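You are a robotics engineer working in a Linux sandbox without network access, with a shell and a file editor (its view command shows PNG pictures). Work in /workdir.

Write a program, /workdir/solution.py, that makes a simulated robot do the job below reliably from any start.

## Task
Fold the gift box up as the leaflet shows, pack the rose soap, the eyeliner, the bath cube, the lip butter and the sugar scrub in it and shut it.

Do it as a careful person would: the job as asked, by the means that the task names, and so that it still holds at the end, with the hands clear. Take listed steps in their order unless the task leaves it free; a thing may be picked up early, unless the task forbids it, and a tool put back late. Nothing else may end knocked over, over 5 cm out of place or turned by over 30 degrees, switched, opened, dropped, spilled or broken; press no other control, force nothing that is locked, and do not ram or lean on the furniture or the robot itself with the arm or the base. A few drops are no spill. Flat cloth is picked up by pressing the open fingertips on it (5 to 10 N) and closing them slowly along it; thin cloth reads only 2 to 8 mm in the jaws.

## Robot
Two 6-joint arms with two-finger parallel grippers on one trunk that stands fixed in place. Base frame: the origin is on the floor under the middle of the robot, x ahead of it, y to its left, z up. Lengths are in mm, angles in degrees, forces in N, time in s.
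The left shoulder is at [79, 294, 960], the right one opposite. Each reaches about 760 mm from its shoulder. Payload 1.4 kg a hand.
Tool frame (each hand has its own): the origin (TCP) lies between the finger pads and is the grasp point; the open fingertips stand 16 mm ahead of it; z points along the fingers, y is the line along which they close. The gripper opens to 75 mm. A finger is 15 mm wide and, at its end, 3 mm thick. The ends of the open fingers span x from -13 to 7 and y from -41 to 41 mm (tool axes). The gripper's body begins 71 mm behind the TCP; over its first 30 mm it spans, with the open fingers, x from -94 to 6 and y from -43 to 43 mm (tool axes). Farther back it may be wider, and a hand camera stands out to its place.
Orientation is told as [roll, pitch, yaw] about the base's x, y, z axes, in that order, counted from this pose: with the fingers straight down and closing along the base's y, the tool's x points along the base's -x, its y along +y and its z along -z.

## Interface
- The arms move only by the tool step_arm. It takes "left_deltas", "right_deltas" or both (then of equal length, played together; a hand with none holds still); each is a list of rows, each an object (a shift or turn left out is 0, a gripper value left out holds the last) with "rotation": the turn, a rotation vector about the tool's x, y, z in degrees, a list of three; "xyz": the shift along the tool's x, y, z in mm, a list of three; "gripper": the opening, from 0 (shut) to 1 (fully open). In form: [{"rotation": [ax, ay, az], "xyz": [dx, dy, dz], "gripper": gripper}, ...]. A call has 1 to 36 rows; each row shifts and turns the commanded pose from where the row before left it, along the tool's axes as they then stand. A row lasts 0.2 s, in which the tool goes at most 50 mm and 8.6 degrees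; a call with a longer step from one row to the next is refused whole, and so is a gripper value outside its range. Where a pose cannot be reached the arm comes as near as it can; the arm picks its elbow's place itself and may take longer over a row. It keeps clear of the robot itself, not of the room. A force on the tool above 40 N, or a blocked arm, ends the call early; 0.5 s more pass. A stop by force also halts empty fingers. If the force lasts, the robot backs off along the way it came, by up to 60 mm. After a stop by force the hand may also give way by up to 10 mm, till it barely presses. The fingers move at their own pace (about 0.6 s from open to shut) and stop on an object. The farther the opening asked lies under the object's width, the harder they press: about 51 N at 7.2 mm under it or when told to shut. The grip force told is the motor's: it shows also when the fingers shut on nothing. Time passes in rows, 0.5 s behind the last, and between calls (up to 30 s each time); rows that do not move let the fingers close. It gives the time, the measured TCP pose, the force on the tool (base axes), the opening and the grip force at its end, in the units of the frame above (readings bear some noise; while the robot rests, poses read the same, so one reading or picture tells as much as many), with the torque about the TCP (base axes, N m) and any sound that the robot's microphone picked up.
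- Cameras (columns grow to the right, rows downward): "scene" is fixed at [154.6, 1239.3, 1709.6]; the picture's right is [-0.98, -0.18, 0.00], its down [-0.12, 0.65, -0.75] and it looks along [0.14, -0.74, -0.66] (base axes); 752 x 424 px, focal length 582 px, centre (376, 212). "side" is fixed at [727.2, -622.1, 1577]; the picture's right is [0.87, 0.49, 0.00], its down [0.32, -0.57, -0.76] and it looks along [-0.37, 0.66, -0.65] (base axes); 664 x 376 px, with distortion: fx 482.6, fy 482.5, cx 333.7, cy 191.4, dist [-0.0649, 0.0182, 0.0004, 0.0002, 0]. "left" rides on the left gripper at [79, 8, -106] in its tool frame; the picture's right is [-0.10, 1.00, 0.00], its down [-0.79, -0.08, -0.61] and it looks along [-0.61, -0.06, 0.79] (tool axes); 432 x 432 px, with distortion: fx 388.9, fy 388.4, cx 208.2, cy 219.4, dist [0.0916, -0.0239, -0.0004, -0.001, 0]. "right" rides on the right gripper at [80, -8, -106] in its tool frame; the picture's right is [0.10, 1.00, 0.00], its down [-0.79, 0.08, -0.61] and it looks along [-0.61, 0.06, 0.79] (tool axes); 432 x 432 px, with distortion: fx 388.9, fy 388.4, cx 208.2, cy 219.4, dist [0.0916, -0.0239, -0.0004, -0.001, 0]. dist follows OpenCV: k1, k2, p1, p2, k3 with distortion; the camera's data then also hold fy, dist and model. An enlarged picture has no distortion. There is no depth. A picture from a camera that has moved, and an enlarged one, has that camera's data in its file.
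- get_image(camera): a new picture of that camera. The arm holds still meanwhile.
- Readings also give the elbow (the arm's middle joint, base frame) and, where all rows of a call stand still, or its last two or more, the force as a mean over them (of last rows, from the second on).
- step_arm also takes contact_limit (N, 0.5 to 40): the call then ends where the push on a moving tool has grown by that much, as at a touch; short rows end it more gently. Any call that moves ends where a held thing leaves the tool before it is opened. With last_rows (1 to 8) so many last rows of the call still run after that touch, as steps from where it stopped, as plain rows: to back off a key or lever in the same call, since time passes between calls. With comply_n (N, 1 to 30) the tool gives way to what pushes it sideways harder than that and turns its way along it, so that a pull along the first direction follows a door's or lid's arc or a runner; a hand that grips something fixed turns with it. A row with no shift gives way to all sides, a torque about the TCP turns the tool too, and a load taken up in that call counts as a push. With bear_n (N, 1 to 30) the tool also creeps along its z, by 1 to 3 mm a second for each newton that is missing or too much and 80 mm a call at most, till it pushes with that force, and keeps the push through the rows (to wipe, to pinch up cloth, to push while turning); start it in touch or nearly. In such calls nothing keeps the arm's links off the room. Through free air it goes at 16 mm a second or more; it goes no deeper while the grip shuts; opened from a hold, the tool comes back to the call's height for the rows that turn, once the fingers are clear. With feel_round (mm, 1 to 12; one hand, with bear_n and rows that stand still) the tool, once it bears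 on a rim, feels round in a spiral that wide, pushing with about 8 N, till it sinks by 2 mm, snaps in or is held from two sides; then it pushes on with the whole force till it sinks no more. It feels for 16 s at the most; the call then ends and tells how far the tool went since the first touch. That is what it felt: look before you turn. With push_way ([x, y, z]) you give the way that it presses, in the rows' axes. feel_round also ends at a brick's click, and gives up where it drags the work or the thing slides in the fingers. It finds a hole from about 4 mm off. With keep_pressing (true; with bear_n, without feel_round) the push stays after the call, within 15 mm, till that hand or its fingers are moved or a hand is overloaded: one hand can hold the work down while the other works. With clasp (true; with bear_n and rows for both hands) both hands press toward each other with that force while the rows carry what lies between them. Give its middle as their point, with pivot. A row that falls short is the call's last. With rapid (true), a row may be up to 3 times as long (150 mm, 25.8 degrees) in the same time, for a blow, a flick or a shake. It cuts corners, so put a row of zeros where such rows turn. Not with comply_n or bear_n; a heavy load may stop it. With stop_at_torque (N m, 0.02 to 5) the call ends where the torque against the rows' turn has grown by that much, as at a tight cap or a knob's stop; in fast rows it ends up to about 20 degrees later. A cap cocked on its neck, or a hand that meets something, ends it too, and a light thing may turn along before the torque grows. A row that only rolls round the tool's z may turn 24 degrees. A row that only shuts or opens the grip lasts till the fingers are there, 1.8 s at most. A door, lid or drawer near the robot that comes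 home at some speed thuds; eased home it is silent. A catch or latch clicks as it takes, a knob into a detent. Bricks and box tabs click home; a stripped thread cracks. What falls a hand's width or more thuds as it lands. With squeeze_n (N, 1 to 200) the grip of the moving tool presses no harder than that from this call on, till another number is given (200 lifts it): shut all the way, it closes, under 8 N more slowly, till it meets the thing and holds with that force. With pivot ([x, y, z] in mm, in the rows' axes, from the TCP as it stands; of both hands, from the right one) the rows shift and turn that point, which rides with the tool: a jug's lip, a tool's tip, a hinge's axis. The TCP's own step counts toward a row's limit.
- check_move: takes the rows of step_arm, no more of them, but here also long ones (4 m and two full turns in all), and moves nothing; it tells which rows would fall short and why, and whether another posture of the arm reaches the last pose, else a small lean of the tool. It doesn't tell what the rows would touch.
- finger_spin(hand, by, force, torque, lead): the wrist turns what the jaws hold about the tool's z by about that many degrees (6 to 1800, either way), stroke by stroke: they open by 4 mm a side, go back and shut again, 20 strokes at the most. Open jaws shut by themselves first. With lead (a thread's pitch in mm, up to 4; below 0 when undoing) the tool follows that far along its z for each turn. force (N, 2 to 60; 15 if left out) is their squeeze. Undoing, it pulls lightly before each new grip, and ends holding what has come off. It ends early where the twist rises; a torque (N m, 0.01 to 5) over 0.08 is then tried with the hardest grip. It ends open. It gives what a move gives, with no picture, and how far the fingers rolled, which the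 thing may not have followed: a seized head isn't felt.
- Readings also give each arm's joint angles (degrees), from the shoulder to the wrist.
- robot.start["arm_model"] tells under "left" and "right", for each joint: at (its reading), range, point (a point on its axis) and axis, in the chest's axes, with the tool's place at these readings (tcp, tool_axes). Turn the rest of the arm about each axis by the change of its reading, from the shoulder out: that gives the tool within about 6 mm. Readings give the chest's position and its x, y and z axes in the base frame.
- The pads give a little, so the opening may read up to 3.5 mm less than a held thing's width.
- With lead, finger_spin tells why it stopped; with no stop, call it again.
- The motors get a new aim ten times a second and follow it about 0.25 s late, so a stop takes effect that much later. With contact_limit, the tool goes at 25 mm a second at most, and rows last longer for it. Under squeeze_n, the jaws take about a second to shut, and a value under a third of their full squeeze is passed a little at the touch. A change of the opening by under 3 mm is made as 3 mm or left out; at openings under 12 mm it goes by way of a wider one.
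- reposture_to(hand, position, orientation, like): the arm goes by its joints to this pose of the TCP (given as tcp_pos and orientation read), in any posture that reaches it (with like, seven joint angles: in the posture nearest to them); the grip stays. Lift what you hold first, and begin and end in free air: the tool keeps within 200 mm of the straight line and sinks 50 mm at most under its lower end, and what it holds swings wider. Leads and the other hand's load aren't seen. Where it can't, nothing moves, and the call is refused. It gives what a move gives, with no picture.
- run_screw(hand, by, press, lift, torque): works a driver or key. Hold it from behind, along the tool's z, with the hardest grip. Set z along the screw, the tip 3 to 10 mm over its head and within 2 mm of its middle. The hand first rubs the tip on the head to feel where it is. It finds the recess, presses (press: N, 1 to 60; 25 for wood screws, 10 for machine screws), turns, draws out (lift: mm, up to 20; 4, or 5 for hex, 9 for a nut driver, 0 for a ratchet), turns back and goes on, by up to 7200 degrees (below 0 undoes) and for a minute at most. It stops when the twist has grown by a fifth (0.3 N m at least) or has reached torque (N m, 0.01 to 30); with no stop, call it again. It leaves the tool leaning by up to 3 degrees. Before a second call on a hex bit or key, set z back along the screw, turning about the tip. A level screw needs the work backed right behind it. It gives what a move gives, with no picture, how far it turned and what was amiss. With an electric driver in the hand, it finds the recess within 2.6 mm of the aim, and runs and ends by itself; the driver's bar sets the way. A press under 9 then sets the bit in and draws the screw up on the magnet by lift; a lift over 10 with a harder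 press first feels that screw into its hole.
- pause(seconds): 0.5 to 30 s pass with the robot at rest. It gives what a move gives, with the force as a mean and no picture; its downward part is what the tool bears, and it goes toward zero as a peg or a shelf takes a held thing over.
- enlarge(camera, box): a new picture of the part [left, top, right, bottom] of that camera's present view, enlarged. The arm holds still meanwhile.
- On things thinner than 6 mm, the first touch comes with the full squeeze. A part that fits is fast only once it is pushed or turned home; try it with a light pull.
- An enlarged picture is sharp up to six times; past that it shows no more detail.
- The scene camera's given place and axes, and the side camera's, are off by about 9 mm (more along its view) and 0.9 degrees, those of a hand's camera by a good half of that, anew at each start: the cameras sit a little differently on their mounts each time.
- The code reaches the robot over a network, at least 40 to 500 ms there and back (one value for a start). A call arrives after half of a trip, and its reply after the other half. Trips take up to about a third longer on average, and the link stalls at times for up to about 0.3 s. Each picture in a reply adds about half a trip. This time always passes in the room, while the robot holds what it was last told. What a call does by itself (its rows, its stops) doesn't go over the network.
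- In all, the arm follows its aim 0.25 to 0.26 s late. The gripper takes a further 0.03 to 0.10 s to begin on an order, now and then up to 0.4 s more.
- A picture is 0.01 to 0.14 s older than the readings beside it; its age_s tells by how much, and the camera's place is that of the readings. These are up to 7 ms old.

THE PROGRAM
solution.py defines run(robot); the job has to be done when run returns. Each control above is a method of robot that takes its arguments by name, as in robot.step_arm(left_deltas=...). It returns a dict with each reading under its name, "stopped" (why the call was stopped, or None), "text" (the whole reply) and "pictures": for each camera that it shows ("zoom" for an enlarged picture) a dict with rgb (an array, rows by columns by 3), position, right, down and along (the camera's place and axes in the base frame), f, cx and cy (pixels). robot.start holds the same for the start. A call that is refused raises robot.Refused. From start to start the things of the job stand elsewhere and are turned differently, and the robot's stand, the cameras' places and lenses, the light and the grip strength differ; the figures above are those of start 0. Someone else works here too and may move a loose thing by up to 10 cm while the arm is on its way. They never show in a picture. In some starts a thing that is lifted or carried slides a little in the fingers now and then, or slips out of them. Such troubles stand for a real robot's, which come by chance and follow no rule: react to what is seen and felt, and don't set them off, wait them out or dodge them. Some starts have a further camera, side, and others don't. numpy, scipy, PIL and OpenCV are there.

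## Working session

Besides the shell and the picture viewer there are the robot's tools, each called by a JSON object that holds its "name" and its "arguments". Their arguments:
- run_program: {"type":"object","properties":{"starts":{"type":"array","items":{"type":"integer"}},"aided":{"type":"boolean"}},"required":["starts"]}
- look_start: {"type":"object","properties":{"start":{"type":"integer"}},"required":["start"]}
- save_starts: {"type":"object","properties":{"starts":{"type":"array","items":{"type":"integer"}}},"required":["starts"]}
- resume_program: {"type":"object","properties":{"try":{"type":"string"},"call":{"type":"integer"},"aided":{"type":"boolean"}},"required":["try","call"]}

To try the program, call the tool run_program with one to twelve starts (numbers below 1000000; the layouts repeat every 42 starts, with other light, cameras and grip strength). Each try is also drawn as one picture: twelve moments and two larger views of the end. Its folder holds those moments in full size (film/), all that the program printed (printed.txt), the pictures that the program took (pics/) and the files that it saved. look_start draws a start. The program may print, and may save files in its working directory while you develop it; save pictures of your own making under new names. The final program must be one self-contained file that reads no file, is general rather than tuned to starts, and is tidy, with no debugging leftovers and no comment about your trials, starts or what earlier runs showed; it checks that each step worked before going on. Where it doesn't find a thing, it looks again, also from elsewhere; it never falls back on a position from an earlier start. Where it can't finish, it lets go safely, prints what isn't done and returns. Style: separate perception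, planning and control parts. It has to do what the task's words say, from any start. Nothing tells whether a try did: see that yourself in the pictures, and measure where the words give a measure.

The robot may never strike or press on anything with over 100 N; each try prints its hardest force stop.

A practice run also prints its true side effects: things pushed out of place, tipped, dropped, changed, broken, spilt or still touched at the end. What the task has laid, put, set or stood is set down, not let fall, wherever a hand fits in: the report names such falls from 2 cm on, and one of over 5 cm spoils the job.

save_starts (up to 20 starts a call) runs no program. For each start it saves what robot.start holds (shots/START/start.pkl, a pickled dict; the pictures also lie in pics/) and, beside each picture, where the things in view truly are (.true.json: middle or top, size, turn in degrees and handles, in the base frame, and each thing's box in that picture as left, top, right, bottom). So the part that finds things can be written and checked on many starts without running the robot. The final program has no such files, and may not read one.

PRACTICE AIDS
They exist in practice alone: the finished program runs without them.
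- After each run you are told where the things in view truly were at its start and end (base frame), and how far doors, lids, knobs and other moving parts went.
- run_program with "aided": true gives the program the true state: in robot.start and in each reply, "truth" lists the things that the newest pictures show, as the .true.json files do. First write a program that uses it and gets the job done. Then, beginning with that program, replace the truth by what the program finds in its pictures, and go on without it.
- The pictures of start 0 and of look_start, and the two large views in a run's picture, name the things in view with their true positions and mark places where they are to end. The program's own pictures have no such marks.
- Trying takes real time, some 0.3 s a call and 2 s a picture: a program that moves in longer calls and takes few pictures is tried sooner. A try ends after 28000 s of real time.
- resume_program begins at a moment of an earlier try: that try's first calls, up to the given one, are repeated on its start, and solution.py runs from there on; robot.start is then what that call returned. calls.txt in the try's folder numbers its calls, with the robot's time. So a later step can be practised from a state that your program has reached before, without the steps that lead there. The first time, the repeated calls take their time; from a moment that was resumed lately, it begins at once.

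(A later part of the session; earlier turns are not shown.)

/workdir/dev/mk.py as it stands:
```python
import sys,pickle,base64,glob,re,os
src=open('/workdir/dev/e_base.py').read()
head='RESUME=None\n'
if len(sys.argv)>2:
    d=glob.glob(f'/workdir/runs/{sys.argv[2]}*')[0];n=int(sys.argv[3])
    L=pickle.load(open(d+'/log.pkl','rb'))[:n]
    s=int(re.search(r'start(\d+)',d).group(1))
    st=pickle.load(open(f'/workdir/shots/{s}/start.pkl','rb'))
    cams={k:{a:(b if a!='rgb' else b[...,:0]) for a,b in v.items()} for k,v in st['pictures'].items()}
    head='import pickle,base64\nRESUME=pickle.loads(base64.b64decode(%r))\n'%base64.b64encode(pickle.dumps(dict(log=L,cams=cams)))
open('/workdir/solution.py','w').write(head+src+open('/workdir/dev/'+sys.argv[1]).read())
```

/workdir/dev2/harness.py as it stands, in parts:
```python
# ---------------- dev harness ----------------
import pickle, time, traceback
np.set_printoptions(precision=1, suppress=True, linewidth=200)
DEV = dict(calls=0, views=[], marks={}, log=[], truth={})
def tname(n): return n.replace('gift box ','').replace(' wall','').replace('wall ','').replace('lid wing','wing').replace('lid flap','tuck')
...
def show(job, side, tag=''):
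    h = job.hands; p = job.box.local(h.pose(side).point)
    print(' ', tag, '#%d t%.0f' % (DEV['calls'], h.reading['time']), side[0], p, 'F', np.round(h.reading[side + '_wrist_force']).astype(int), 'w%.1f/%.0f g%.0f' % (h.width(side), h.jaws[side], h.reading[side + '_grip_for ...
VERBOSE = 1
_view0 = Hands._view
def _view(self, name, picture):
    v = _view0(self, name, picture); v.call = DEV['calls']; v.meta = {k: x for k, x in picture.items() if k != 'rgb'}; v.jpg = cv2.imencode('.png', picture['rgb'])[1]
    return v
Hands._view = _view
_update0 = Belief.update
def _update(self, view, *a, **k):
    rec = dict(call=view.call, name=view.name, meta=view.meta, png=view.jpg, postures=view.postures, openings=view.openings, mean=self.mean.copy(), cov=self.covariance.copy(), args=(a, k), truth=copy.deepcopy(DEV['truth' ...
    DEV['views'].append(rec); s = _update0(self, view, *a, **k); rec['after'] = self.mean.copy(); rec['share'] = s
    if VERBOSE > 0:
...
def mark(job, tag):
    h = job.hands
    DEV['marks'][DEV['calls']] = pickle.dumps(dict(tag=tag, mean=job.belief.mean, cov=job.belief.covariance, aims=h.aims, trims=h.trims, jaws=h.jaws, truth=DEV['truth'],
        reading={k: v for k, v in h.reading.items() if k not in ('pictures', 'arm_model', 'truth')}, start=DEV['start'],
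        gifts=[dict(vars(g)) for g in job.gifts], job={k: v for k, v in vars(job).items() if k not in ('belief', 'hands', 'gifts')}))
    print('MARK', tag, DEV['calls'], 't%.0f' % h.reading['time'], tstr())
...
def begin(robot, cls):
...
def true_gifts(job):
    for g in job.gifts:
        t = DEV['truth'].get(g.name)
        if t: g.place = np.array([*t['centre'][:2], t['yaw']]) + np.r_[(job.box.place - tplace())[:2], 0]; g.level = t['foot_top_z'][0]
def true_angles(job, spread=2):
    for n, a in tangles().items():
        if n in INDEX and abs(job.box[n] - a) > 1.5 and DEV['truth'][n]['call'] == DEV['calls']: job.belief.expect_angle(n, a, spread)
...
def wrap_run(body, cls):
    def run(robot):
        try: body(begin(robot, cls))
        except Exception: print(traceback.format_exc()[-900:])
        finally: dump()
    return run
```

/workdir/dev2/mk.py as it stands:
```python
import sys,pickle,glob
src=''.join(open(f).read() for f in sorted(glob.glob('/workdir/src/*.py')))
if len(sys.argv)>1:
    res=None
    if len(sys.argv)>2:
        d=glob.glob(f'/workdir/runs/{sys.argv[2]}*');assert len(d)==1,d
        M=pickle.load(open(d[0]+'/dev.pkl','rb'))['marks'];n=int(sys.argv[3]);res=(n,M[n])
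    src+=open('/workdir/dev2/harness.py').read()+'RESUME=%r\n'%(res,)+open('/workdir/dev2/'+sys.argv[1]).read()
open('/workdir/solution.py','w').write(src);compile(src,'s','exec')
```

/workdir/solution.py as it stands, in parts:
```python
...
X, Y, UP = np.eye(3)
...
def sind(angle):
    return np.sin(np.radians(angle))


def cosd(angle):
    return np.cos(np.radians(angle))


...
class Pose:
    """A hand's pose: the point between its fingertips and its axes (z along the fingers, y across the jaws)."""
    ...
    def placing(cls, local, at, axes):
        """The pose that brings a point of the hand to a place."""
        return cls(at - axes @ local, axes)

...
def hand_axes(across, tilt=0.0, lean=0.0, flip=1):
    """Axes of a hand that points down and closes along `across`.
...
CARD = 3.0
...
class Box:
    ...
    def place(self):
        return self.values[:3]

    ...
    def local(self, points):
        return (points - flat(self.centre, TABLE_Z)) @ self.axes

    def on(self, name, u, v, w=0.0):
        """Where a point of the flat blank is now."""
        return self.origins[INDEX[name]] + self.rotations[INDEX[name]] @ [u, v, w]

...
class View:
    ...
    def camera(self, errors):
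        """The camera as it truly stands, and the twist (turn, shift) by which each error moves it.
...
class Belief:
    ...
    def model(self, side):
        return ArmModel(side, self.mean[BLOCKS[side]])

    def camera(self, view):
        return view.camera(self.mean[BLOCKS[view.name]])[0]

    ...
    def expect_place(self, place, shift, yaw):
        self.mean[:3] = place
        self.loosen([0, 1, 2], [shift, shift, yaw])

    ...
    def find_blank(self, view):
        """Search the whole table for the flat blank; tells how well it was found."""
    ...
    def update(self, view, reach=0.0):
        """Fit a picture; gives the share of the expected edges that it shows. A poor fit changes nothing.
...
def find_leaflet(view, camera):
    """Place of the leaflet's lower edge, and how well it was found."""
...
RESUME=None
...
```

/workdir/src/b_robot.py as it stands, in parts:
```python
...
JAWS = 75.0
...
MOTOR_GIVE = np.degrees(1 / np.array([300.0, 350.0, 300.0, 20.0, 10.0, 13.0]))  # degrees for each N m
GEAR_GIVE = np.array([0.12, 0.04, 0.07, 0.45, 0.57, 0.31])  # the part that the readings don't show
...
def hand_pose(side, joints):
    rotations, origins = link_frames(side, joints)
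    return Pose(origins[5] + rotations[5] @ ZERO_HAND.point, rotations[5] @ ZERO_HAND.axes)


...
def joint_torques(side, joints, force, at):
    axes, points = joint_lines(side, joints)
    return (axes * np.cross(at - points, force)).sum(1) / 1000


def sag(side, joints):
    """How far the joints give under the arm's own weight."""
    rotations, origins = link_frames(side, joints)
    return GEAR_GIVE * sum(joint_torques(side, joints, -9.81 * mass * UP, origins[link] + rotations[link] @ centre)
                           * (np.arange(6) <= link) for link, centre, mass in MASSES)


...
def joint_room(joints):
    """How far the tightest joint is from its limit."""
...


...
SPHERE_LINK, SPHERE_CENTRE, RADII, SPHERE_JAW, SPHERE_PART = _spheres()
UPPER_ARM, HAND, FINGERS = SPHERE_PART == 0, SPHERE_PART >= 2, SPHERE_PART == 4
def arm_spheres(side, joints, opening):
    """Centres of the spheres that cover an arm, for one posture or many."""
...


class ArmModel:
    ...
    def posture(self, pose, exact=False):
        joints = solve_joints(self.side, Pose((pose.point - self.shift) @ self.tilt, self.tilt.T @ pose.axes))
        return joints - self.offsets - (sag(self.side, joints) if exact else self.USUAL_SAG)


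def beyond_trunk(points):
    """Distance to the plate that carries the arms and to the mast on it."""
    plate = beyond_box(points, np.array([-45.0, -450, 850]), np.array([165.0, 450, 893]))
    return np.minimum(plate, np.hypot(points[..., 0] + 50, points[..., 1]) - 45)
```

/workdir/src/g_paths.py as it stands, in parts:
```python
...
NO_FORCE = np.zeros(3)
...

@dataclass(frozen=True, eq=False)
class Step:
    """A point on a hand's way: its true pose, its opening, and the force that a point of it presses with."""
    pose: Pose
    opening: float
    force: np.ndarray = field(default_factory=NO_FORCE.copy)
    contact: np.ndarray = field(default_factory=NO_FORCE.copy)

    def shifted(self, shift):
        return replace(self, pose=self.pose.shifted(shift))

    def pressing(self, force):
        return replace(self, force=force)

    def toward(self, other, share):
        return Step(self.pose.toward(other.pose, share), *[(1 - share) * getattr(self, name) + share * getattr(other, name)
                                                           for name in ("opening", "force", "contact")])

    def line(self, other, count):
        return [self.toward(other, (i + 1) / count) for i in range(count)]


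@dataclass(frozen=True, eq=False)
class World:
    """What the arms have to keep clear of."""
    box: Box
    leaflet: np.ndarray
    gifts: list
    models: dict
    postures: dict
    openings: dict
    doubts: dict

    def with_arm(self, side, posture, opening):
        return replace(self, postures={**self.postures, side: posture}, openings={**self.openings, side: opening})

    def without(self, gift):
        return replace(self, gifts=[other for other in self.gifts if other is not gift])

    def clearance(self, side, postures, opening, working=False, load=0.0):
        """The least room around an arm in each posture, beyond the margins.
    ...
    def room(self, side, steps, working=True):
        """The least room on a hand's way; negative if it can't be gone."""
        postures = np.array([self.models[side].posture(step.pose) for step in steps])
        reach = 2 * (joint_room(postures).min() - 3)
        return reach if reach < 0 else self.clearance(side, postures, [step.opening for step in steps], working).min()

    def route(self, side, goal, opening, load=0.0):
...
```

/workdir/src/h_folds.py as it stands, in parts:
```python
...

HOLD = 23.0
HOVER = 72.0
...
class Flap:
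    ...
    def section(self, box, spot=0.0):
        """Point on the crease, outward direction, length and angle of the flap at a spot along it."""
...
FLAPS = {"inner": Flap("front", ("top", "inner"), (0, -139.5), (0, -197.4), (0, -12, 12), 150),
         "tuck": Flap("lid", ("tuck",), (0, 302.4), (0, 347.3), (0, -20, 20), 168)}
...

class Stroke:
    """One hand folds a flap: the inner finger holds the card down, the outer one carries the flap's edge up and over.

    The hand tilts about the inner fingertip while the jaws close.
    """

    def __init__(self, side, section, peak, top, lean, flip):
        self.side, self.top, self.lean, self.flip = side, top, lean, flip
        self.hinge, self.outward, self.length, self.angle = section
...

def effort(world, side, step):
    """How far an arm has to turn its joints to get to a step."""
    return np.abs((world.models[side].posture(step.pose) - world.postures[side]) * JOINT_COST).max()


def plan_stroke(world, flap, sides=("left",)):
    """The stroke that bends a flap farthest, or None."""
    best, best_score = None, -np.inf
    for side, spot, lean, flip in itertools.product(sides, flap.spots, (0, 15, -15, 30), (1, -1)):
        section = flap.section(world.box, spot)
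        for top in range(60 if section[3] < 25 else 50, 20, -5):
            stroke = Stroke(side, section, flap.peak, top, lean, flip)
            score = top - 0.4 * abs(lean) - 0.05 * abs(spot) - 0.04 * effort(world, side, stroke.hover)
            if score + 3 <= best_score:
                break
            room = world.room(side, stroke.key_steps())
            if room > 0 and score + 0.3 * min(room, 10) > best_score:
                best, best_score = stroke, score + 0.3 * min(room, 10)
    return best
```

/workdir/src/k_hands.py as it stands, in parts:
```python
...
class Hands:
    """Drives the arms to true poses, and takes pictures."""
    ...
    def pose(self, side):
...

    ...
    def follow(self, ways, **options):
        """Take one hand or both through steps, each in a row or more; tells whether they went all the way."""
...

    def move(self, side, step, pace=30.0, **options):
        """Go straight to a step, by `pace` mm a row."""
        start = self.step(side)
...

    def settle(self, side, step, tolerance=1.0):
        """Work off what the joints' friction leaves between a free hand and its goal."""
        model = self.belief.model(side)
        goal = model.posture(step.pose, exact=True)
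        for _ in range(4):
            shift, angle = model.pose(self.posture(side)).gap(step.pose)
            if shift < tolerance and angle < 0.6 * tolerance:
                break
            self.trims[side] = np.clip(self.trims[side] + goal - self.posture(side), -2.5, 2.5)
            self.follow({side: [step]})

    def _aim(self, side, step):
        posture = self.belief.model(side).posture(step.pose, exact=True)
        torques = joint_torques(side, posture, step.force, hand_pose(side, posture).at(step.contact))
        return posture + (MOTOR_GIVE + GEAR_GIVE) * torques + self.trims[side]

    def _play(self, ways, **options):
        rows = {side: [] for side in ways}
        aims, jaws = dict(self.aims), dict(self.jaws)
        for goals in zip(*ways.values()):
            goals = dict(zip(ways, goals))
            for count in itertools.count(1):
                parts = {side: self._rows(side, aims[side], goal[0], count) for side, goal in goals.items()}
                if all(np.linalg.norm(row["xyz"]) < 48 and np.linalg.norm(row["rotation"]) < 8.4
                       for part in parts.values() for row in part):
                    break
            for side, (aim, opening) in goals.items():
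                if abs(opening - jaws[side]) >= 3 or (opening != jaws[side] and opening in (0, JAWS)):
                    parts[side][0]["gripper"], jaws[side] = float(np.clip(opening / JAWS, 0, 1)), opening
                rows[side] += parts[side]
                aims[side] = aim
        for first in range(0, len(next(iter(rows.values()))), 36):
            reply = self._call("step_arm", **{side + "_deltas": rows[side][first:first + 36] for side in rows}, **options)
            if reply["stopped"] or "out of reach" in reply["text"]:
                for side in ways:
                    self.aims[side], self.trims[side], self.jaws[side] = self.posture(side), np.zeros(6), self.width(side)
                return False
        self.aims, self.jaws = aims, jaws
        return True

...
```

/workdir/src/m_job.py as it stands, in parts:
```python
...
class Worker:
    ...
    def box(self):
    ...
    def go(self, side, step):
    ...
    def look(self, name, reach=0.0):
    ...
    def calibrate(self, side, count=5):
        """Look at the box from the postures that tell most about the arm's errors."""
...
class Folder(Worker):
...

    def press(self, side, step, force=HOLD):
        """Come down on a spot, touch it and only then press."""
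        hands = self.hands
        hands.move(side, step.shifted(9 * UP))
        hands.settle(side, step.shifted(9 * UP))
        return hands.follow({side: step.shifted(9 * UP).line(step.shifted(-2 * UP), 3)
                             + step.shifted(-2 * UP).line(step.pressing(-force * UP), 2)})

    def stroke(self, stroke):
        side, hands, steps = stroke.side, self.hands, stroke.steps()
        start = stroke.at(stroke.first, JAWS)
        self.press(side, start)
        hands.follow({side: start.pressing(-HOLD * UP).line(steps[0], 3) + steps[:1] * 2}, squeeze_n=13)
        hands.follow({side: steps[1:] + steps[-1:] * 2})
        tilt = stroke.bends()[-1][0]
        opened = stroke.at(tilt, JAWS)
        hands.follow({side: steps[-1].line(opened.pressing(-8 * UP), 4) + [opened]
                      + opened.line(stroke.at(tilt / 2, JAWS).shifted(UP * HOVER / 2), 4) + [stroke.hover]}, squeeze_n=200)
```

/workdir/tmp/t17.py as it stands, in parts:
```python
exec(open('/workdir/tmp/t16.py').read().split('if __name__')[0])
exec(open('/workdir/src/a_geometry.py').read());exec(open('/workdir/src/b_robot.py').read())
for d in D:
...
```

View /workdir/runs/023_start18/film.png

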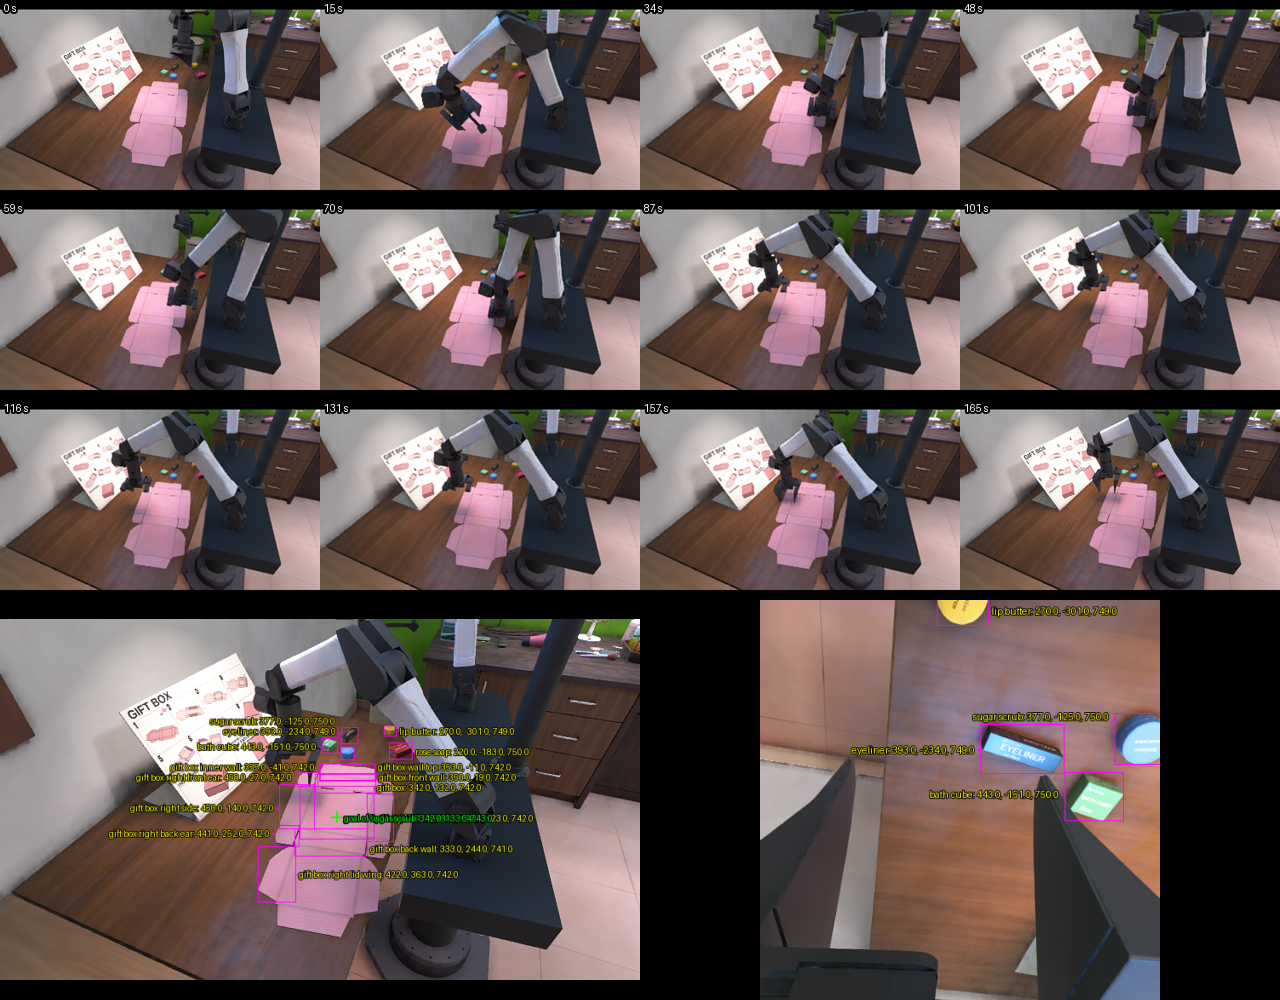

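```bash
cd /workdir
python3 - <<'E'
import re
p='/workdir/src/b_robot.py';s=open(p).read()
s=s.replace('''        return joints - self.offsets - (sag(self.side, joints) if exact else self.USUAL_SAG)
''','''        return joints - self.offsets - (sag(self.side, joints) if exact else self.USUAL_SAG)

    def give(self, posture, force, contact):
        """How far beyond a posture the motors must aim so that a point of the hand presses with a force."""
        if not np.any(force):
            return np.zeros(6)
        return (MOTOR_GIVE + GEAR_GIVE) * joint_torques(self.side, posture, force, hand_pose(self.side, posture).at(contact))

    def stiffness(self, posture):
        """Force for each mm by which the fingertips are aimed under a level that they rest on."""
        torques = np.array([joint_torques(self.side, posture, axis, hand_pose(self.side, posture).point) for axis in np.eye(3)])
        return np.linalg.inv(1000 * torques * np.radians(MOTOR_GIVE + GEAR_GIVE) @ torques.T)[2, 2]
''')
open(p,'w').write(s)
p='/workdir/src/k_hands.py';s=open(p).read()
s=s.replace('''        posture = self.belief.model(side).posture(step.pose, exact=True)
        torques = joint_torques(side, posture, step.force, hand_pose(side, posture).at(step.contact))
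        return posture + (MOTOR_GIVE + GEAR_GIVE) * torques + self.trims[side]
''','''        model = self.belief.model(side)
        posture = model.posture(step.pose, exact=True)
        return posture + model.give(posture, step.force, step.contact) + self.trims[side]
''')
s=s.replace('''    def _aim(self''','''    def touch(self, side, step):
        """Come down till the hand's contact point lightly touches; tells how much higher than the step it does."""
        above = step.shifted(9 * UP)
        self.move(side, above)
        self.settle(side, above)
        depth = 1.0 + 7 / self.belief.model(side).stiffness(self.posture(side))
        way = above.line(step.shifted(-depth * UP), 4)
        for _ in range(4):
            self.follow({side: way})
            height = self.pose(side).at(step.contact)[2] - step.pose.at(step.contact)[2]
            if self.reading[side + "_wrist_force"][2] > 4:
                break
            way = [way[-1].shifted(-2 * UP)]
        return height

    def _aim(self''')
open(p,'w').write(s)
p='/workdir/src/g_paths.py';s=open(p).read()
s=s.replace('''        postures = np.array([self.models[side].posture(step.pose) for step in steps])
        reach = 2 * (joint_room(postures).min() - 3)
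        return reach if reach < 0 else self.clearance(side, postures, [step.opening for step in steps], working).min()
''','''        model, openings = self.models[side], [step.opening for step in steps]
        postures = np.array([model.posture(step.pose) for step in steps])
        if joint_room(postures).min() < 3:
            return 2 * (joint_room(postures).min() - 3)
        aims = postures + [model.give(posture, step.force, step.contact) for posture, step in zip(postures, steps)]
        trunk = beyond_trunk(arm_spheres(side, aims, openings)[:, ~UPPER_ARM]) - RADII[~UPPER_ARM]
        return min(self.clearance(side, postures, openings, working).min(), trunk.min() - 3, 2 * joint_room(aims).min() - 2)
''')
open(p,'w').write(s)
p='/workdir/src/h_folds.py';s=open(p).read()
a=s.index('class Stroke');b=s.index('def effort')
s=s[:a]+'''@dataclass(frozen=True, eq=False)
class Stroke:
    """One hand folds a flap: the inner finger holds the card down, the outer one carries the flap's edge up and over.

    The hand tilts about the inner fingertip while the jaws close. A flap that lies flat is first clamped between
    its edge and its crease.
    """
    side: str
    hinge: np.ndarray
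    outward: np.ndarray
    length: float
    angle: float
    most: float
    top: float
    lean: float
    flip: int

    @property
    def flat(self):
        return self.angle < 7

    @property
    def inside(self):
        return 1.0 if self.flat else min(JAWS - 8 - self.length * cosd(self.angle), self.length + 4, 52)

    @property
    def peak(self):
        return self.most if self.inside * sind(self.top) > 18 else min(self.most, 92 + self.top)

    def _placed(self, finger, at, tilt, width, force):
        contact = np.array([7 * np.sign(self.lean), finger * self.flip * (width / 2 + 2.5), 0])
        return Step(Pose.placing(contact, at, hand_axes(self.outward, tilt, self.lean, self.flip)), width, force, contact)

    def at(self, tilt, width, force=NO_FORCE):
        """The hand with its inner fingertip in its place."""
        return self._placed(-1, self.hinge - self.outward * (self.inside + 2.5), tilt, width, force)

    def at_edge(self, tilt, width, force=NO_FORCE, gap=0.0):
        """The hand with its outer finger at the edge of the flat flap."""
        lift = max(width * sind(tilt), -CARD)
        return self._placed(1, self.hinge + self.outward * (self.length + gap + 2.5) + lift * UP, tilt, width, force)

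    @property
    def start(self):
        return self.at_edge(-8, self.length + 17, gap=5) if self.flat else self.at(0, JAWS)

    @property
    def hover(self):
        return replace(self.start, opening=JAWS).shifted(UP * HOVER)

    def scrape(self):
        """The outer finger slides along the table till it surely pushes the flap's edge."""
        start = self.start.pressing(-4 * UP - 2 * self.outward)
        return start.line(start.shifted(-15 * self.outward), 5)

    def clamp(self):
        """The inner finger comes down and slides into the crease, which presses the edge against the outer pad."""
        way = [self.at_edge(-6, self.length + 17, -5 * UP)]
        for tilt, inside, share in ((-4.5, 17, 0), (-4, 14, 0.2), (-3.5, 11, 0.5), (-2.5, 8, 0.8), (-1, 5, 1), (1, 2, 1), (3, -1, 1)):
            step = self.at_edge(tilt, self.length + inside, -HOLD * UP)
            way += way[-1].line(replace(step, contact=step.contact * [1, 1 - 2 * share, 1]), 2)
        return way

    def width(self, tilt, angle):
        """The jaws' width at which the outer finger holds the flap at an angle."""
        if angle - tilt <= 90:
            return self.inside * cosd(tilt) + self.length * cosd(angle - tilt) + 1.5 * sind(angle - tilt)
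        return (self.inside * sind(angle) + 1.5) / sind(angle - tilt)

    def carried(self, tilt):
        """The flap's angle while its edge sticks to the outer pad."""
        return tilt + np.degrees(np.arcsin(min(sind(self.angle) + self.inside * sind(tilt) / self.length, 0.8)))

    def bends(self):
        """Tilt of the hand and angle of the flap along the stroke."""
        tilts = np.linspace(6 * self.flat, self.top, int(self.top / 6) + 2)
        way = [(tilt, max(self.carried(tilt), self.angle)) for tilt in tilts if self.carried(tilt) < self.peak]
        if way[-1][1] - way[-1][0] > 20:
            radius = 0.72 * self.length
            for angle in np.linspace(way[-1][1], self.peak, int((self.peak - way[-1][1]) / 7) + 2)[1:]:
                tilt = np.degrees(np.arctan2(radius * sind(angle), self.inside + radius * cosd(angle)))
                way.append((min(self.top, tilt) if angle > 130 else self.top, angle))
        return way

    def steps(self):
        steps = [self.at(tilt, self.width(tilt, angle), -HOLD * UP - 4 * self.outward * (angle > 100)) for tilt, angle in self.bends()]
        return [replace(step, opening=max(step.opening - 6, 0)) for step in steps]

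    def release(self):
        tilt = self.bends()[-1][0]
        opened = self.at(tilt, JAWS)
        return (self.steps()[-1].line(opened.pressing(-7 * UP), 4) + [opened]
                + opened.line(self.at(tilt / 2, JAWS).shifted(UP * HOVER / 2), 4) + [self.hover])

    def key_steps(self):
        load = -HOLD * UP
        return [self.hover, self.start.pressing(load), self.at(0, JAWS, load), self.at(self.top, JAWS),
                self.at(self.top, self.width(self.top, self.peak), load)]


'''+s[b:]
s=s.replace('Stroke(side, section, flap.peak','Stroke(side, *section, flap.peak').replace('HOLD = 23.0','HOLD = 19.0')
open(p,'w').write(s)
p='/workdir/src/m_job.py';s=open(p).read()
s=s[:s.index('    def press(')]+'''    def stroke(self, stroke):
        side, hands = stroke.side, self.hands
        stroke = replace(stroke, hinge=stroke.hinge + UP * hands.touch(side, stroke.start))
        if stroke.flat:
            hands.follow({side: stroke.scrape()})
            pushed = (hands.pose(side).at(stroke.start.contact) - stroke.at_edge(0, JAWS).pose.at(stroke.at_edge(0, JAWS).contact)) @ stroke.outward
            stroke = replace(stroke, hinge=stroke.hinge + pushed * stroke.outward)
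            first = stroke.clamp()
        else:
            pressed = stroke.start.pressing(-HOLD * UP)
            first = stroke.start.pressing(-7 * UP).line(pressed, 2) + pressed.line(stroke.steps()[0], 3)
        if hands.follow({side: first}, squeeze_n=14) and hands.follow({side: stroke.steps() + stroke.steps()[-1:] * 2}):
            hands.follow({side: stroke.release()}, squeeze_n=200)
        else:
            hands.move(side, replace(hands.step(side), opening=JAWS), squeeze_n=200)
            hands.move(side, hands.step(side).shifted(UP * HOVER))
'''
open(p,'w').write(s)
p='/workdir/dev2/harness.py';s=open(p).read()
s=s.replace("DEV = dict(","LOGF = open('log.txt', 'w'); say = print\ndef print(*a): say(*a, file=LOGF, flush=True)\nDEV = dict(",1).replace("except Exception: print(traceback.format_exc()[-900:])","except Exception: print(traceback.format_exc()); say(traceback.format_exc()[-300:])")
s=s.replace("VERBOSE = 1\n","""VERBOSE = 1
JOB = []
_follow0 = Hands.follow
def _follow(self, ways, **k):
    r = _follow0(self, ways, **k)
    if JOB and VERBOSE > 0 and max(map(len, ways.values())) > 2:
        for side in ways: show(JOB[0], side, sys._getframe(1).f_code.co_name[:6])
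    return r
Hands.follow = _follow
""").replace("import pickle, time, traceback","import pickle, time, traceback, sys").replace("try: body(begin(robot, cls))","try: JOB.append(begin(robot, cls)); body(JOB[0])")
s=s.replace("p = job.box.local(h.pose(side).point)","P = h.pose(side); p = job.box.local(P.point); y = P.axes[:, 1]")
s=s.replace("side[0], p, 'F'","side[0], p, 'tilt%.1f' % np.degrees(np.arcsin(y[2] * np.sign(y @ (P.point - job.box.centre)))), 'F'")
open(p,'w').write(s)
E
cat > dev2/x1.py <<'E'
def setup(job):
    v = job.hands.samples['scene']; job.belief.find_blank(v); job.belief.update(v)
    job.leaflet = find_leaflet(v, job.belief.camera(v))[0]; true_gifts(job)
    job.calibrate('left'); true_gifts(job); mark(job, 'calibrated')
def fold(job, name, goal, tries=5):
    flap = FLAPS[name]; h = job.hands; fails = 0
    for i in range(tries):
        if flap.section(job.box)[3] >= goal or fails > 1: break
        st = plan_stroke(job.world, flap)
        if st is None: print('NO PLAN', name); break
        job.go(st.side, st.hover); job.look(st.side)
        st = plan_stroke(job.world, flap) or st
        print('stroke', name, 'ang %.0f in %.0f top %d lean %d flip %d' % (st.angle, st.inside, st.top, st.lean, st.flip), 'to %.0f' % st.bends()[-1][1], 'w0 %.1f' % st.width(*st.bends()[0]), 'w1 %.1f' % st.width(*st.bends()[-1]))
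        job.stroke(st)
        job.belief.expect_place(job.box.place, 8, 3); true_angles(job); job.look(st.side)
        fails += flap.section(job.box)[3] < st.angle + 4
    mark(job, name)
def body(job):
    if RESUME is None: setup(job)
    for name, goal in (('left side', 76), ('right side', 76), ('right wing', 85), ('tuck', 90)): fold(job, name, goal)
run = wrap_run(body, Folder)
E
python3 dev2/mk.py x1.py && python3 tmp/fake.py 18 && head -12 tmp/log.txt
```

```text
  look #0 scene 1.00 [-1.6 -5.1 -0.1] 
MARK calibrated 5 t7 385,137,7 
stroke left side ang -0 in 1 top 50 lean 15 flip -1 to 51 w0 54.1 w1 53.8
  move #7 t10 l [-105.3   -6.7   16. ] tilt-8.0 F [ 0  0 -1] w71.7/72 g0 | 385,137,7 
  touch #8 t12 l [-105.3   -6.7    4.3] tilt-8.0 F [ 0  0 -1] w71.7/72 g0 | 385,137,7 
  stroke #12 t16 l [-82.6  -4.7  -1. ] tilt-10.0 F [ 0  0 -1] w71.7/72 g0 | 385,137,7 
  stroke #13 t20 l [-108.6    2.6   -9.9] tilt6.9 F [ 0  0 -1] w53.6/54 g0 | 385,137,7 
  stroke #14 t23 l [-47.5  -3.3 -21.9] tilt39.6 F [ 0  0 -1] w48.1/48 g0 | 385,137,7 
  stroke #15 t27 l [-87.5  -6.7  70.3] tilt-8.0 F [ 0  0 -1] w75.0/75 g0 | 385,137,7 
stroke left side ang -0 in 1 top 50 lean 15 flip -1 to 51 w0 54.1 w1 53.8
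  move #17 t29 l [-105.3   -6.7   16. ] tilt-8.0 F [ 0  0 -1] w71.7/72 g0 | 385,137,7 
  touch #18 t30 l [-105.3   -6.7    4.3] tilt-8.0 F [ 0  0 -1] w71.7/72 g0 | 385,137,7 
```

```bash
cd /workdir && python3 - <<'E'
p='/workdir/src/k_hands.py';s=open(p).read()
s=s.replace('''                if abs(opening - jaws[side]) >= 3 or (opening != jaws[side] and opening in (0, JAWS)):
''','''                if abs(opening - ways[side][-1][1]) < 3:
                    opening = ways[side][-1][1]
                if abs(opening - jaws[side]) >= 3 or (opening != jaws[side] and opening in (0, JAWS)):
''')
open(p,'w').write(s)
E
python3 dev2/mk.py x1.py
```

```text
(no output)
```

{"name": "run_program", "arguments": {"starts": [18,15], "aided": true}}

```text
start 18: the program ran to its end; ended at 301 s after 182 calls; force stops 0; side effects: none; picture: runs/024_start18/film.png
truly, at the start (base frame, mm): gift box middle [385.0, 137.0, 741.0], turned 7.0 degrees; rose soap middle [220.0, -183.0, 750.0], turned 49.0 degrees; gift box inside top [385.0, 138.0, 743.0], turned 7.0 degrees; eyeliner middle [393.0, -234.0, 749.0], turned 74.0 degrees; bath cube middle [443.0, -151.0, 750.0], turned 73.0 degrees; lip butter middle [270.0, -301.0, 749.0], turned -22.0 degrees; sugar scrub middle [377.0, -125.0, 750.0], turned -86.0 degrees; gift box left front ear middle [292.0, 11.0, 741.0], turned to -0.0 degrees (shut 90.0, open 0.0); gift box left side middle [278.0, 123.0, 741.0], turned to -0.0 degrees (shut 90.0, open 0.0); gift box front wall middle [399.0, 24.0, 741.0], turned to -0.0 degrees (shut 90.0, open 0.0); gift box wall top middle [403.0, -5.0, 741.0], turned to -0.0 degrees (shut 90.0, open 0.0); gift box inner wall middle [407.0, -35.0, 741.0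], turned to -0.0 degrees (shut 90.0, open 0.0); gift box left back ear middle [264.0, 235.0, 741.0], turned to 0.0 degrees (shut 90.0, open 0.0); gift box right front ear middle [506.0, 39.0, 741.0], turned to -0.0 degrees (shut 90.0, open 0.0); gift box back wall middle [371.0, 249.0, 741.0], turned to -0.0 degrees (shut 90.0, open 0.0); gift box right side middle [492.0, 150.0, 741.0], turned to -0.0 degrees (shut 90.0, open 0.0)
truly, at the end (base frame, mm): gift box middle [357.0, 136.0, 742.0], turned 10.0 degrees; rose soap middle [220.0, -183.0, 750.0], turned 49.0 degrees; gift box inside top [356.0, 137.0, 743.0], turned 10.0 degrees; eyeliner middle [393.0, -234.0, 749.0], turned 74.0 degrees; bath cube middle [443.0, -151.0, 750.0], turned 73.0 degrees; lip butter middle [270.0, -301.0, 749.0], turned -22.0 degrees; sugar scrub middle [377.0, -125.0, 750.0], turned -86.0 degrees; gift box lid flap middle [305.0, 433.0, 763.0], turned to 93.1 degrees (shut 90.0, open 0.0); gift box lid middle [319.0, 354.0, 741.0], turned to 0.0 degrees (shut 90.0, open 0.0); gift box right lid wing middle [414.0, 374.0, 743.0], turned to 3.7 degrees (shut 90.0, open 0.0); gift box left lid wing middle [222.0, 341.0, 742.0], turned to 1.2 degrees (shut 90.0, open 0.0); gift box back wall middle [337.0, 247.0, 742.0], turned to 0.0 degrees (shut 90.0, open 0.0); gift box right back ear middle [425.0, 262.0, 767.0], turned to 0.4 degrees (shut 90.0, open 0.0); gift box left back ear middle [250.0, 232.0, 767.0], turned to 0.4 degrees (shut 90.0, open 0.0); gift box right side middle [444.0, 151.0, 767.0], turned to 74.2 degrees (shut 90.0, open 0.0); gift box left side middle [269.0, 121.0, 767.0], turned to 73.5 degrees (shut 90.0, open 0.0)
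truly, parts that move: gift box left front ear turns from 90 (shut) to 0 (open) degrees: -0 at the start, -9.7 to 1.3 on the way, 0.4 at the end; gift box left side turns from 90 (shut) to 0 (open) degrees: -0 at the start, -0 to 140.2 on the way, 73.5 at the end; gift box front wall turns from 90 (shut) to 0 (open) degrees: -0 at the start, -0 to 0.6 on the way, 0.1 at the end; gift box wall top turns from 90 (shut) to 0 (open) degrees: -0 at the start, -0 to 0.2 on the way, 0.2 at the end; gift box inner wall turns from 90 (shut) to 0 (open) degrees: -0 at the start, -0 to 0.1 on the way, 0.1 at the end; gift box left back ear turns from 90 (shut) to 0 (open) degrees: 0 at the start, -9.6 to 0.5 on the way, 0.4 at the end; gift box right front ear turns from 90 (shut) to 0 (open) degrees: -0 at the start, -10.8 to 1.1 on the way, 0.3 at the end; gift box back wall turns from 90 (shut) to 0 (open) degrees: -0 at the start, -0.1 to 0.2 on the way, 0 at the end

start 15: the program ran to its end; ended at 340 s after 186 calls; force stops 0; side effects: none; picture: runs/024_start15/film.png
truly, at the start (base frame, mm): gift box middle [384.0, 291.0, 741.0], turned 13.0 degrees; rose soap middle [316.0, 18.0, 750.0], turned 108.0 degrees; gift box inside top [384.0, 293.0, 743.0], turned 13.0 degrees; eyeliner middle [429.0, 28.0, 749.0], turned 93.0 degrees; bath cube middle [584.0, -106.0, 750.0], turned -43.0 degrees; lip butter middle [569.0, 66.0, 749.0], turned 31.0 degrees; sugar scrub middle [632.0, -24.0, 750.0], turned -46.0 degrees; gift box left front ear middle [304.0, 157.0, 741.0], turned to -0.0 degrees (shut 90.0, open 0.0); gift box left side middle [278.0, 267.0, 741.0], turned to -0.0 degrees (shut 90.0, open 0.0); gift box front wall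 middle [409.0, 181.0, 741.0], turned to -0.0 degrees (shut 90.0, open 0.0); gift box wall top middle [416.0, 152.0, 741.0], turned to -0.0 degrees (shut 90.0, open 0.0); gift box inner wall middle [423.0, 123.0, 741.0], turned to -0.0 degrees (shut 90.0, open 0.0); gift box right front ear middle [514.0, 206.0, 741.0], turned to -0.0 degrees (shut 90.0, open 0.0); gift box left back ear middle [253.0, 377.0, 741.0], turned to 0.0 degrees (shut 90.0, open 0.0); gift box right side middle [489.0, 316.0, 741.0], turned to -0.0 degrees (shut 90.0, open 0.0); gift box back wall middle [359.0, 402.0, 741.0], turned to -0.0 degrees (shut 90.0, open 0.0)
truly, at the end (base frame, mm): gift box middle [391.0, 280.0, 742.0], turned 10.0 degrees; rose soap middle [316.0, 18.0, 750.0], turned 108.0 degrees; gift box inside top [390.0, 282.0, 743.0], turned 10.0 degrees; eyeliner middle [429.0, 28.0, 749.0], turned 93.0 degrees; bath cube middle [584.0, -106.0, 750.0], turned -43.0 degrees; lip butter middle [569.0, 66.0, 749.0], turned 31.0 degrees; sugar scrub middle [632.0, -24.0, 750.0], turned -46.0 degrees; gift box lid flap middle [336.0, 576.0, 763.0], turned to 93.0 degrees (shut 90.0, open 0.0); gift box lid middle [350.0, 497.0, 741.0], turned to 0.1 degrees (shut 90.0, open 0.0); gift box left lid wing middle [254.0, 483.0, 742.0], turned to 0.1 degrees (shut 90.0, open 0.0); gift box right lid wing middle [426.0, 515.0, 762.0], turned to 89.9 degrees (shut 90.0, open 0.0); gift box back wall middle [370.0, 391.0, 742.0], turned to -0.1 degrees (shut 90.0, open 0.0); gift box left back ear middle [280.0, 374.0, 766.0], turned to -0.3 degrees (shut 90.0, open 0.0); gift box right back ear middle [457.0, 407.0, 767.0], turned to 0.5 degrees (shut 90.0, open 0.0); gift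 box left front ear middle [321.0, 153.0, 766.0], turned to -0.3 degrees (shut 90.0, open 0.0); gift box inner wall middle [422.0, 110.0, 742.0], turned to -0.0 degrees (shut 90.0, open 0.0)
truly, parts that move: gift box left front ear turns from 90 (shut) to 0 (open) degrees: -0 at the start, -4.5 to -0 on the way, -0.3 at the end; gift box left side turns from 90 (shut) to 0 (open) degrees: -0 at the start, -0 to 137.6 on the way, 68 at the end; gift box front wall turns from 90 (shut) to 0 (open) degrees: -0 at the start, -0 to 0.2 on the way, 0 at the end; gift box wall top turns from 90 (shut) to 0 (open) degrees: -0 at the start, -0 to -0 on the way, -0 at the end; gift box inner wall turns from 90 (shut) to 0 (open) degrees: -0 at the start, -0 to -0 on the way, -0 at the end; gift box right front ear turns from 90 (shut) to 0 (open) degrees: -0 at the start, -10.4 to 0.4 on the way, 0.4 at the end; gift box left back ear turns from 90 (shut) to 0 (open) degrees: 0 at the start, -4.5 to 0 on the way, -0.3 at the end; gift box right side turns from 90 (shut) to 0 (open) degrees: -0 at the start, -0 to 140.5 on the way, 75.3 at the end
```

```bash
cd /workdir && grep -v "move #" runs/024_start18/log.txt | sed 's/ | [0-9]*,[0-9]*,[-0-9]*/|/; s/  stroke #/ #/' | cut -c1-120 | tail -n +7
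```

```text
MARK calibrated 10 t20 385,137,7 
  look #12 left 0.99 [ 2.7 -5.   0.1] 
stroke left side ang -0 in 1 top 55 lean -15 flip 1 to 56 w0 54.1 w1 53.7
  touch #16 t27 l [-104.1   29.4    8.5] tilt-7.5 F [-2 14 29] w69.5/70 g0| 
 #17 t29 l [-105.1   29.4    5.6] tilt-4.3 F [-6  4 17] w70.2/70 g2| 
 #18 t32 l [-104.4   31.6    4.8] tilt1.0 F [-3  1 22] w57.6/52 g12| ls=3
 #19 t36 l [-91.1  31.6  25.8] tilt53.5 F [ 7  4 22] w46.1/48 g0| ls=3
 #20 t39 l [-107.5   31.5   80.3] tilt-8.0 F [ 2 -1  0] w74.9/75 g0| ls=3
  look #21 left 0.94 [ 2.8 -4.8 -0.6] 
  look #23 left 0.89 [ 2.8 -4.5 -0.5] 
stroke left side ang 4 in 1 top 50 lean 15 flip -1 to 54 w0 54.1 w1 53.7
  touch #27 t50 l [-107.4   -8.5    8.4] tilt-8.1 F [-3  3 25] w69.8/70 g0| ls=3
 #28 t52 l [-102.3   -5.9    7. ] tilt-5.4 F [-7  0 10] w70.6/70 g2| ls=3
 #29 t55 l [-104.6   -8.4    7.2] tilt1.0 F [ 0  0 20] w58.3/52 g11| ls=7
 #30 t59 l [-97.8  -7.1  27.8] tilt49.8 F [ 2 -2 21] w48.6/48 g4| ls=53
 #31 t62 l [-106.9   -6.5   79.7] tilt-7.8 F [ 0 -2  1] w74.9/75 g0| ls=22
  look #32 left 1.00 [ 1.9 -3.9 -0.4] 
  look #34 left 1.00 [ 2.6 -4.5 -0.5] 
stroke left side ang 22 in 18 top 55 lean -15 flip 1 to 138 w0 67.6 w1 18.2
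  touch #39 t74 l [-102.2   23.9    5.4] tilt-0.6 F [-2  5 12] w74.9/75 g0| ls=22
 #40 t75 l [-96.   27.1   4.2] tilt-1.3 F [-2  0 23] w65.2/62 g10| ls=23
 #41 t80 l [-73.9  28.4  16.3] tilt56.4 F [ 2  0 15] w16.9/12 g0| ls=133
 #42 t83 l [-102.6   25.5   77.7] tilt-0.0 F [ 3  0 -1] w74.9/75 g0| ls=66
  look #43 left 0.94 [ 2.3 -6.1 -0.6] 
  look #45 left 0.86 [ 2.8 -5.2 -0.5] 
stroke left side ang 65 in 45 top 50 lean -15 flip 1 to 138 w0 68.4 w1 32.2
  touch #48 t88 l [-72.3  24.4   5.1] tilt-0.5 F [-4  5 13] w74.9/75 g0| ls=66
 #49 t90 l [-66.2  26.6   4.2] tilt-1.7 F [-2  0 22] w61.9/62 g0| ls=68
 #50 t94 l [-45.5  29.8  18.7] tilt51.1 F [-2 -2 15] w24.8/26 g4| lbe=-10 lfe=-10 ls=140
 #51 t97 l [-72.9  26.4  77.1] tilt-0.1 F [ 2  0 -1] w74.9/75 g0| ls=72
  look #52 left 0.97 [ 2.  -5.9  0.2] 
  look #54 left 0.97 [ 2.4 -5.4  0.3] 
stroke left side ang 71 in 50 top 50 lean -15 flip 1 to 138 w0 68.4 w1 35.4
  touch #59 t104 l [-68.7  25.9   5.4] tilt-0.1 F [-4  4 13] w74.9/75 g0| ls=72
 #60 t106 l [-62.3  28.6   4.2] tilt-1.3 F [-4  0 24] w61.9/62 g0| ls=73
 #61 t110 l [-43.7  30.1  20.2] tilt50.9 F [-5 -3 14] w28.1/29 g3| lbe=-9 lfe=-10 ls=140
 #62 t113 l [-67.5  28.8  77.1] tilt0.0 F [ 2  0 -1] w74.9/75 g0| ls=75
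  look #63 left 0.86 [ 2.7 -5.3  0.2] 
MARK left side 63 t113 376,132,7 ls=75
  look #65 left 0.99 [ 2.8 -4.4  0.3] 
stroke right side ang 0 in 1 top 60 lean 0 flip -1 to 61 w0 54.1 w1 53.6
  touch #68 t119 l [107.4  -2.1   7.2] tilt-8.0 F [-1  2 11] w69.8/70 g0| ls=75
 #69 t121 l [107.3  -0.9   4. ] tilt-4.7 F [5 0 5] w70.2/70 g2| ls=75
 #70 t125 l [106.7   0.1   4.5] tilt0.6 F [ 1 -1 23] w55.4/52 g9| ls=75 rs=3
 #71 t128 l [95.8 -6.6 27.2] tilt59.6 F [-4  1 17] w47.9/48 g0| ls=74
 #72 t132 l [114.4   0.5  79.3] tilt-7.8 F [-3  0  0] w74.9/75 g0| ls=74
  look #73 left 0.99 [ 2.6 -4.1 -0.5] 
  look #75 left 0.99 [ 2.5 -4.8 -0.6] 
stroke right side ang 0 in 1 top 60 lean 0 flip -1 to 61 w0 54.1 w1 53.6
  touch #81 t139 l [107.7  -2.3   7.2] tilt-7.8 F [2 0 9] w69.8/70 g0| ls=74
 #82 t141 l [99.1 -2.   6.6] tilt-6.6 F [ 6 -1  2] w70.2/70 g0| ls=74
 #83 t144 l [100.7  -0.    5.2] tilt1.2 F [ 2  1 21] w62.3/52 g9| ls=74 rs=5
 #84 t148 l [89.9 -3.8 27.2] tilt59.3 F [-3  2 16] w46.4/48 g0| ls=74 rs=14
 #85 t151 l [100.8   0.1  83.2] tilt-7.9 F [-6  1  0] w74.9/75 g0| ls=74 rs=14
  look #86 left 0.99 [ 2.9 -5.   0.2] 
  look #88 left 0.99 [ 3.1 -5.6  0.1] 
stroke right side ang 14 in 16 top 60 lean 0 flip -1 to 138 w0 67.4 w1 20.3
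  touch #90 t156 l [103.9   0.2   3.8] tilt-0.4 F [0 3 9] w74.9/75 g0| ls=74 rs=14
 #91 t158 l [99.6 -0.1  4. ] tilt-0.1 F [-1  0 25] w67.0/61 g14| ls=74 rs=14
 #92 t162 l [74.8 -3.3 30.2] tilt63.1 F [ 0  5 22] w46.1/14 g12| ls=74 rs=74
 #93 t166 l [101.9   2.9  73.3] tilt-0.0 F [-3  1  0] w74.9/75 g0| ls=74 rs=38
  look #94 left 0.90 [ 3.8 -5.8 -0.5] 
  look #96 left 0.90 [ 2.9 -4.8 -0.6] 
stroke right side ang 36 in 24 top 50 lean 0 flip 1 to 138 w0 67.9 w1 18.9
  touch #102 t177 l [93.2  1.   4. ] tilt-0.2 F [-1  0 12] w74.9/75 g0| ls=74 rs=38
 #103 t179 l [86.6 -0.1  3.9] tilt-0.8 F [ 3  0 24] w63.4/62 g2| ls=74 rs=42
  STOP 104 stopped in row 17 (left hand): the held thing left the tool; the commanded pose is now the []
 #104 t184 l [66.7 -0.8 18.1] tilt52.3 F [0 1 4] w11.9/12 g2| ls=74 rs=128
  look #107 left 0.94 [ 3.4 -2.1  0.1] 
  look #109 left 0.97 [ 2.6 -3.4  0.3] 
stroke right side ang 70 in 49 top 50 lean 0 flip 1 to 138 w0 68.4 w1 34.9
  touch #115 t195 l [70.6 -2.5  4.1] tilt-0.1 F [-1  0 10] w74.9/75 g0| ls=74 rs=71
 #116 t196 l [64.  -2.9  4.7] tilt-0.7 F [ 1  0 22] w62.3/62 g0| ls=74 rs=73
 #117 t200 l [33.7 -8.4 18.7] tilt47.4 F [ 5  4 16] w28.4/29 g4| ls=74 rbe=-11 rfe=-11 rs=140
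 #118 t204 l [75.   1.9 75.9] tilt0.3 F [-5  2  1] w74.9/75 g0| ls=74 rs=75
  look #119 left 0.94 [ 3.  -3.6 -0.3] 
MARK right side 119 t204 349,121,6 ls=74 rs=75
  look #121 left 0.98 [ 2.8 -3.8 -0.3] 
stroke right wing ang -0 in 1 top 55 lean -15 flip 1 to 56 w0 46.4 w1 46.0
  touch #127 t212 l [ 94.1 219.1   6.5] tilt-9.0 F [-2 -7 20] w62.3/62 g0| ls=74 rs=75
 #128 t214 l [ 91.3 220.4   3.5] tilt-5.9 F [ 4 -2 14] w63.0/62 g1| ls=74 rs=75
 #129 t218 l [ 93.1 220.4   2.9] tilt1.1 F [ 4 -2 31] w53.6/44 g13| ls=74 rs=75 rw=6
 #130 t221 l [ 75.7 220.7  21. ] tilt53.1 F [ 2  6 13] w39.6/40 g0| ls=74 rs=75 rw=4
 #131 t224 l [ 97.4 224.1  68.2] tilt-9.0 F [-3  1  0] w74.9/75 g0| ls=74 rs=74 rw=4
  look #132 left 1.00 [ 3.1 -3.3 -0.2] 
  look #134 left 1.00 [ 3.2 -3.4 -0.3] 
stroke right wing ang 3 in 1 top 55 lean -15 flip 1 to 59 w0 46.4 w1 46.0
  touch #140 t232 l [ 94.4 221.5   5.9] tilt-8.6 F [-2 -7 20] w61.6/62 g0| ls=74 rs=74 rw=4
 #141 t233 l [ 93.6 223.2   3.7] tilt-5.7 F [ 5 -3 15] w62.3/62 g1| ls=74 rs=74 rw=4
 #142 t237 l [ 93.5 222.6   3.6] tilt0.7 F [ 4 -2 31] w53.3/44 g12| ls=74 rs=74 rw=8
 #143 t240 l [ 78.6 220.4  21.1] tilt53.3 F [-2  3 17] w38.5/40 g0| ls=74 rs=74 rw=4
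 #144 t244 l [ 96.3 221.1  67.9] tilt-9.1 F [-4  1  1] w74.9/75 g0| ls=74 rs=74 rw=4
  look #145 left 1.00 [ 3.  -3.8  0.4] 
MARK right wing 145 t244 356,124,7 ls=74 rs=74 rw=4
  look #147 left 1.00 [ 2.8 -4.5  0.3] 
stroke tuck ang 0 in 1 top 55 lean 0 flip 1 to 56 w0 45.9 w1 45.5
  touch #153 t253 l [ 21.7 322.2   4.7] tilt-8.4 F [ 1 -1 20] w61.6/62 g0| rs=74 rw=4
 #154 t255 l [ 22.3 322.    3.2] tilt-5.2 F [ 0  7 17] w62.3/62 g2| rs=74 rw=4
 #155 t259 l [ 16.7 323.6   0.7] tilt-0.9 F [ 3  3 33] w49.0/44 g12| rs=74 rw=4 tuc=3
 #156 t262 l [ 14.9 318.8  19.7] tilt53.5 F [ 7 -4 32] w40.7/39 g9| ls=74 rs=74 rw=4 tuc=57
 #157 t266 l [ 25.2 329.3  67. ] tilt-8.4 F [ 0 -1 -2] w74.5/75 g0| rs=74 rw=4 tuc=26
  look #158 left 1.00 [-0.8 -4.5 -0.3] 
  look #160 left 1.00 [ 0.1 -4.2 -0.1] 
stroke tuck ang 25 in 26 top 50 lean 0 flip 1 to 168 w0 67.6 w1 7.9
  touch #166 t274 l [ -0.8 312.2   1.6] tilt-1.1 F [ 3  4 22] w74.2/75 g0| ls=74 rs=74 rw=4 tuc=26
 #167 t275 l [ -2.6 307.2   2.4] tilt-0.8 F [ 2  2 29] w65.5/62 g13| ls=74 rs=74 rw=4 tuc=28
 #168 t280 l [ -4.8 280.5   8.4] tilt48.8 F [ 6  4 31] w8.6/2 g25| ls=74 rs=74 rw=4 tuc=158
 #169 t284 l [  6.  309.8  63.8] tilt-0.2 F [-1  0 -1] w74.9/75 g0| ls=74 rs=74 rw=4 tuc=85
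  look #170 left 1.00 [ 3.8 -5.6 -0.4] 
  look #172 left 0.96 [ 3.  -5.4 -0.4] 
stroke tuck ang 83 in 49 top 50 lean 0 flip 1 to 168 w0 55.5 w1 21.3
  touch #178 t291 l [ -1.2 290.1   2.3] tilt-0.9 F [ 0  1 20] w74.9/75 g0| ls=74 rs=74 rw=4 tuc=85
 #179 t293 l [ -4.3 279.9   2.1] tilt-0.9 F [ 2  2 30] w56.2/49 g0| ls=74 rs=74 rw=4 tuc=85
 #180 t298 l [ -5.4 260.6   5.5] tilt20.0 F [ 2  4 31] w15.1/15 g0| ls=74 rs=74 rw=4 tuc=171
 #181 t301 l [  6.1 291.6  66.2] tilt-0.2 F [ 3  0 -2] w74.9/75 g0| ls=74 rs=74 rw=4 tuc=93
  look #182 left 0.48 [ 3.9 -9.  -0.2] 
MARK tuck 182 t301 357,136,10 ls=74 rs=74 rw=4 tuc=93
```

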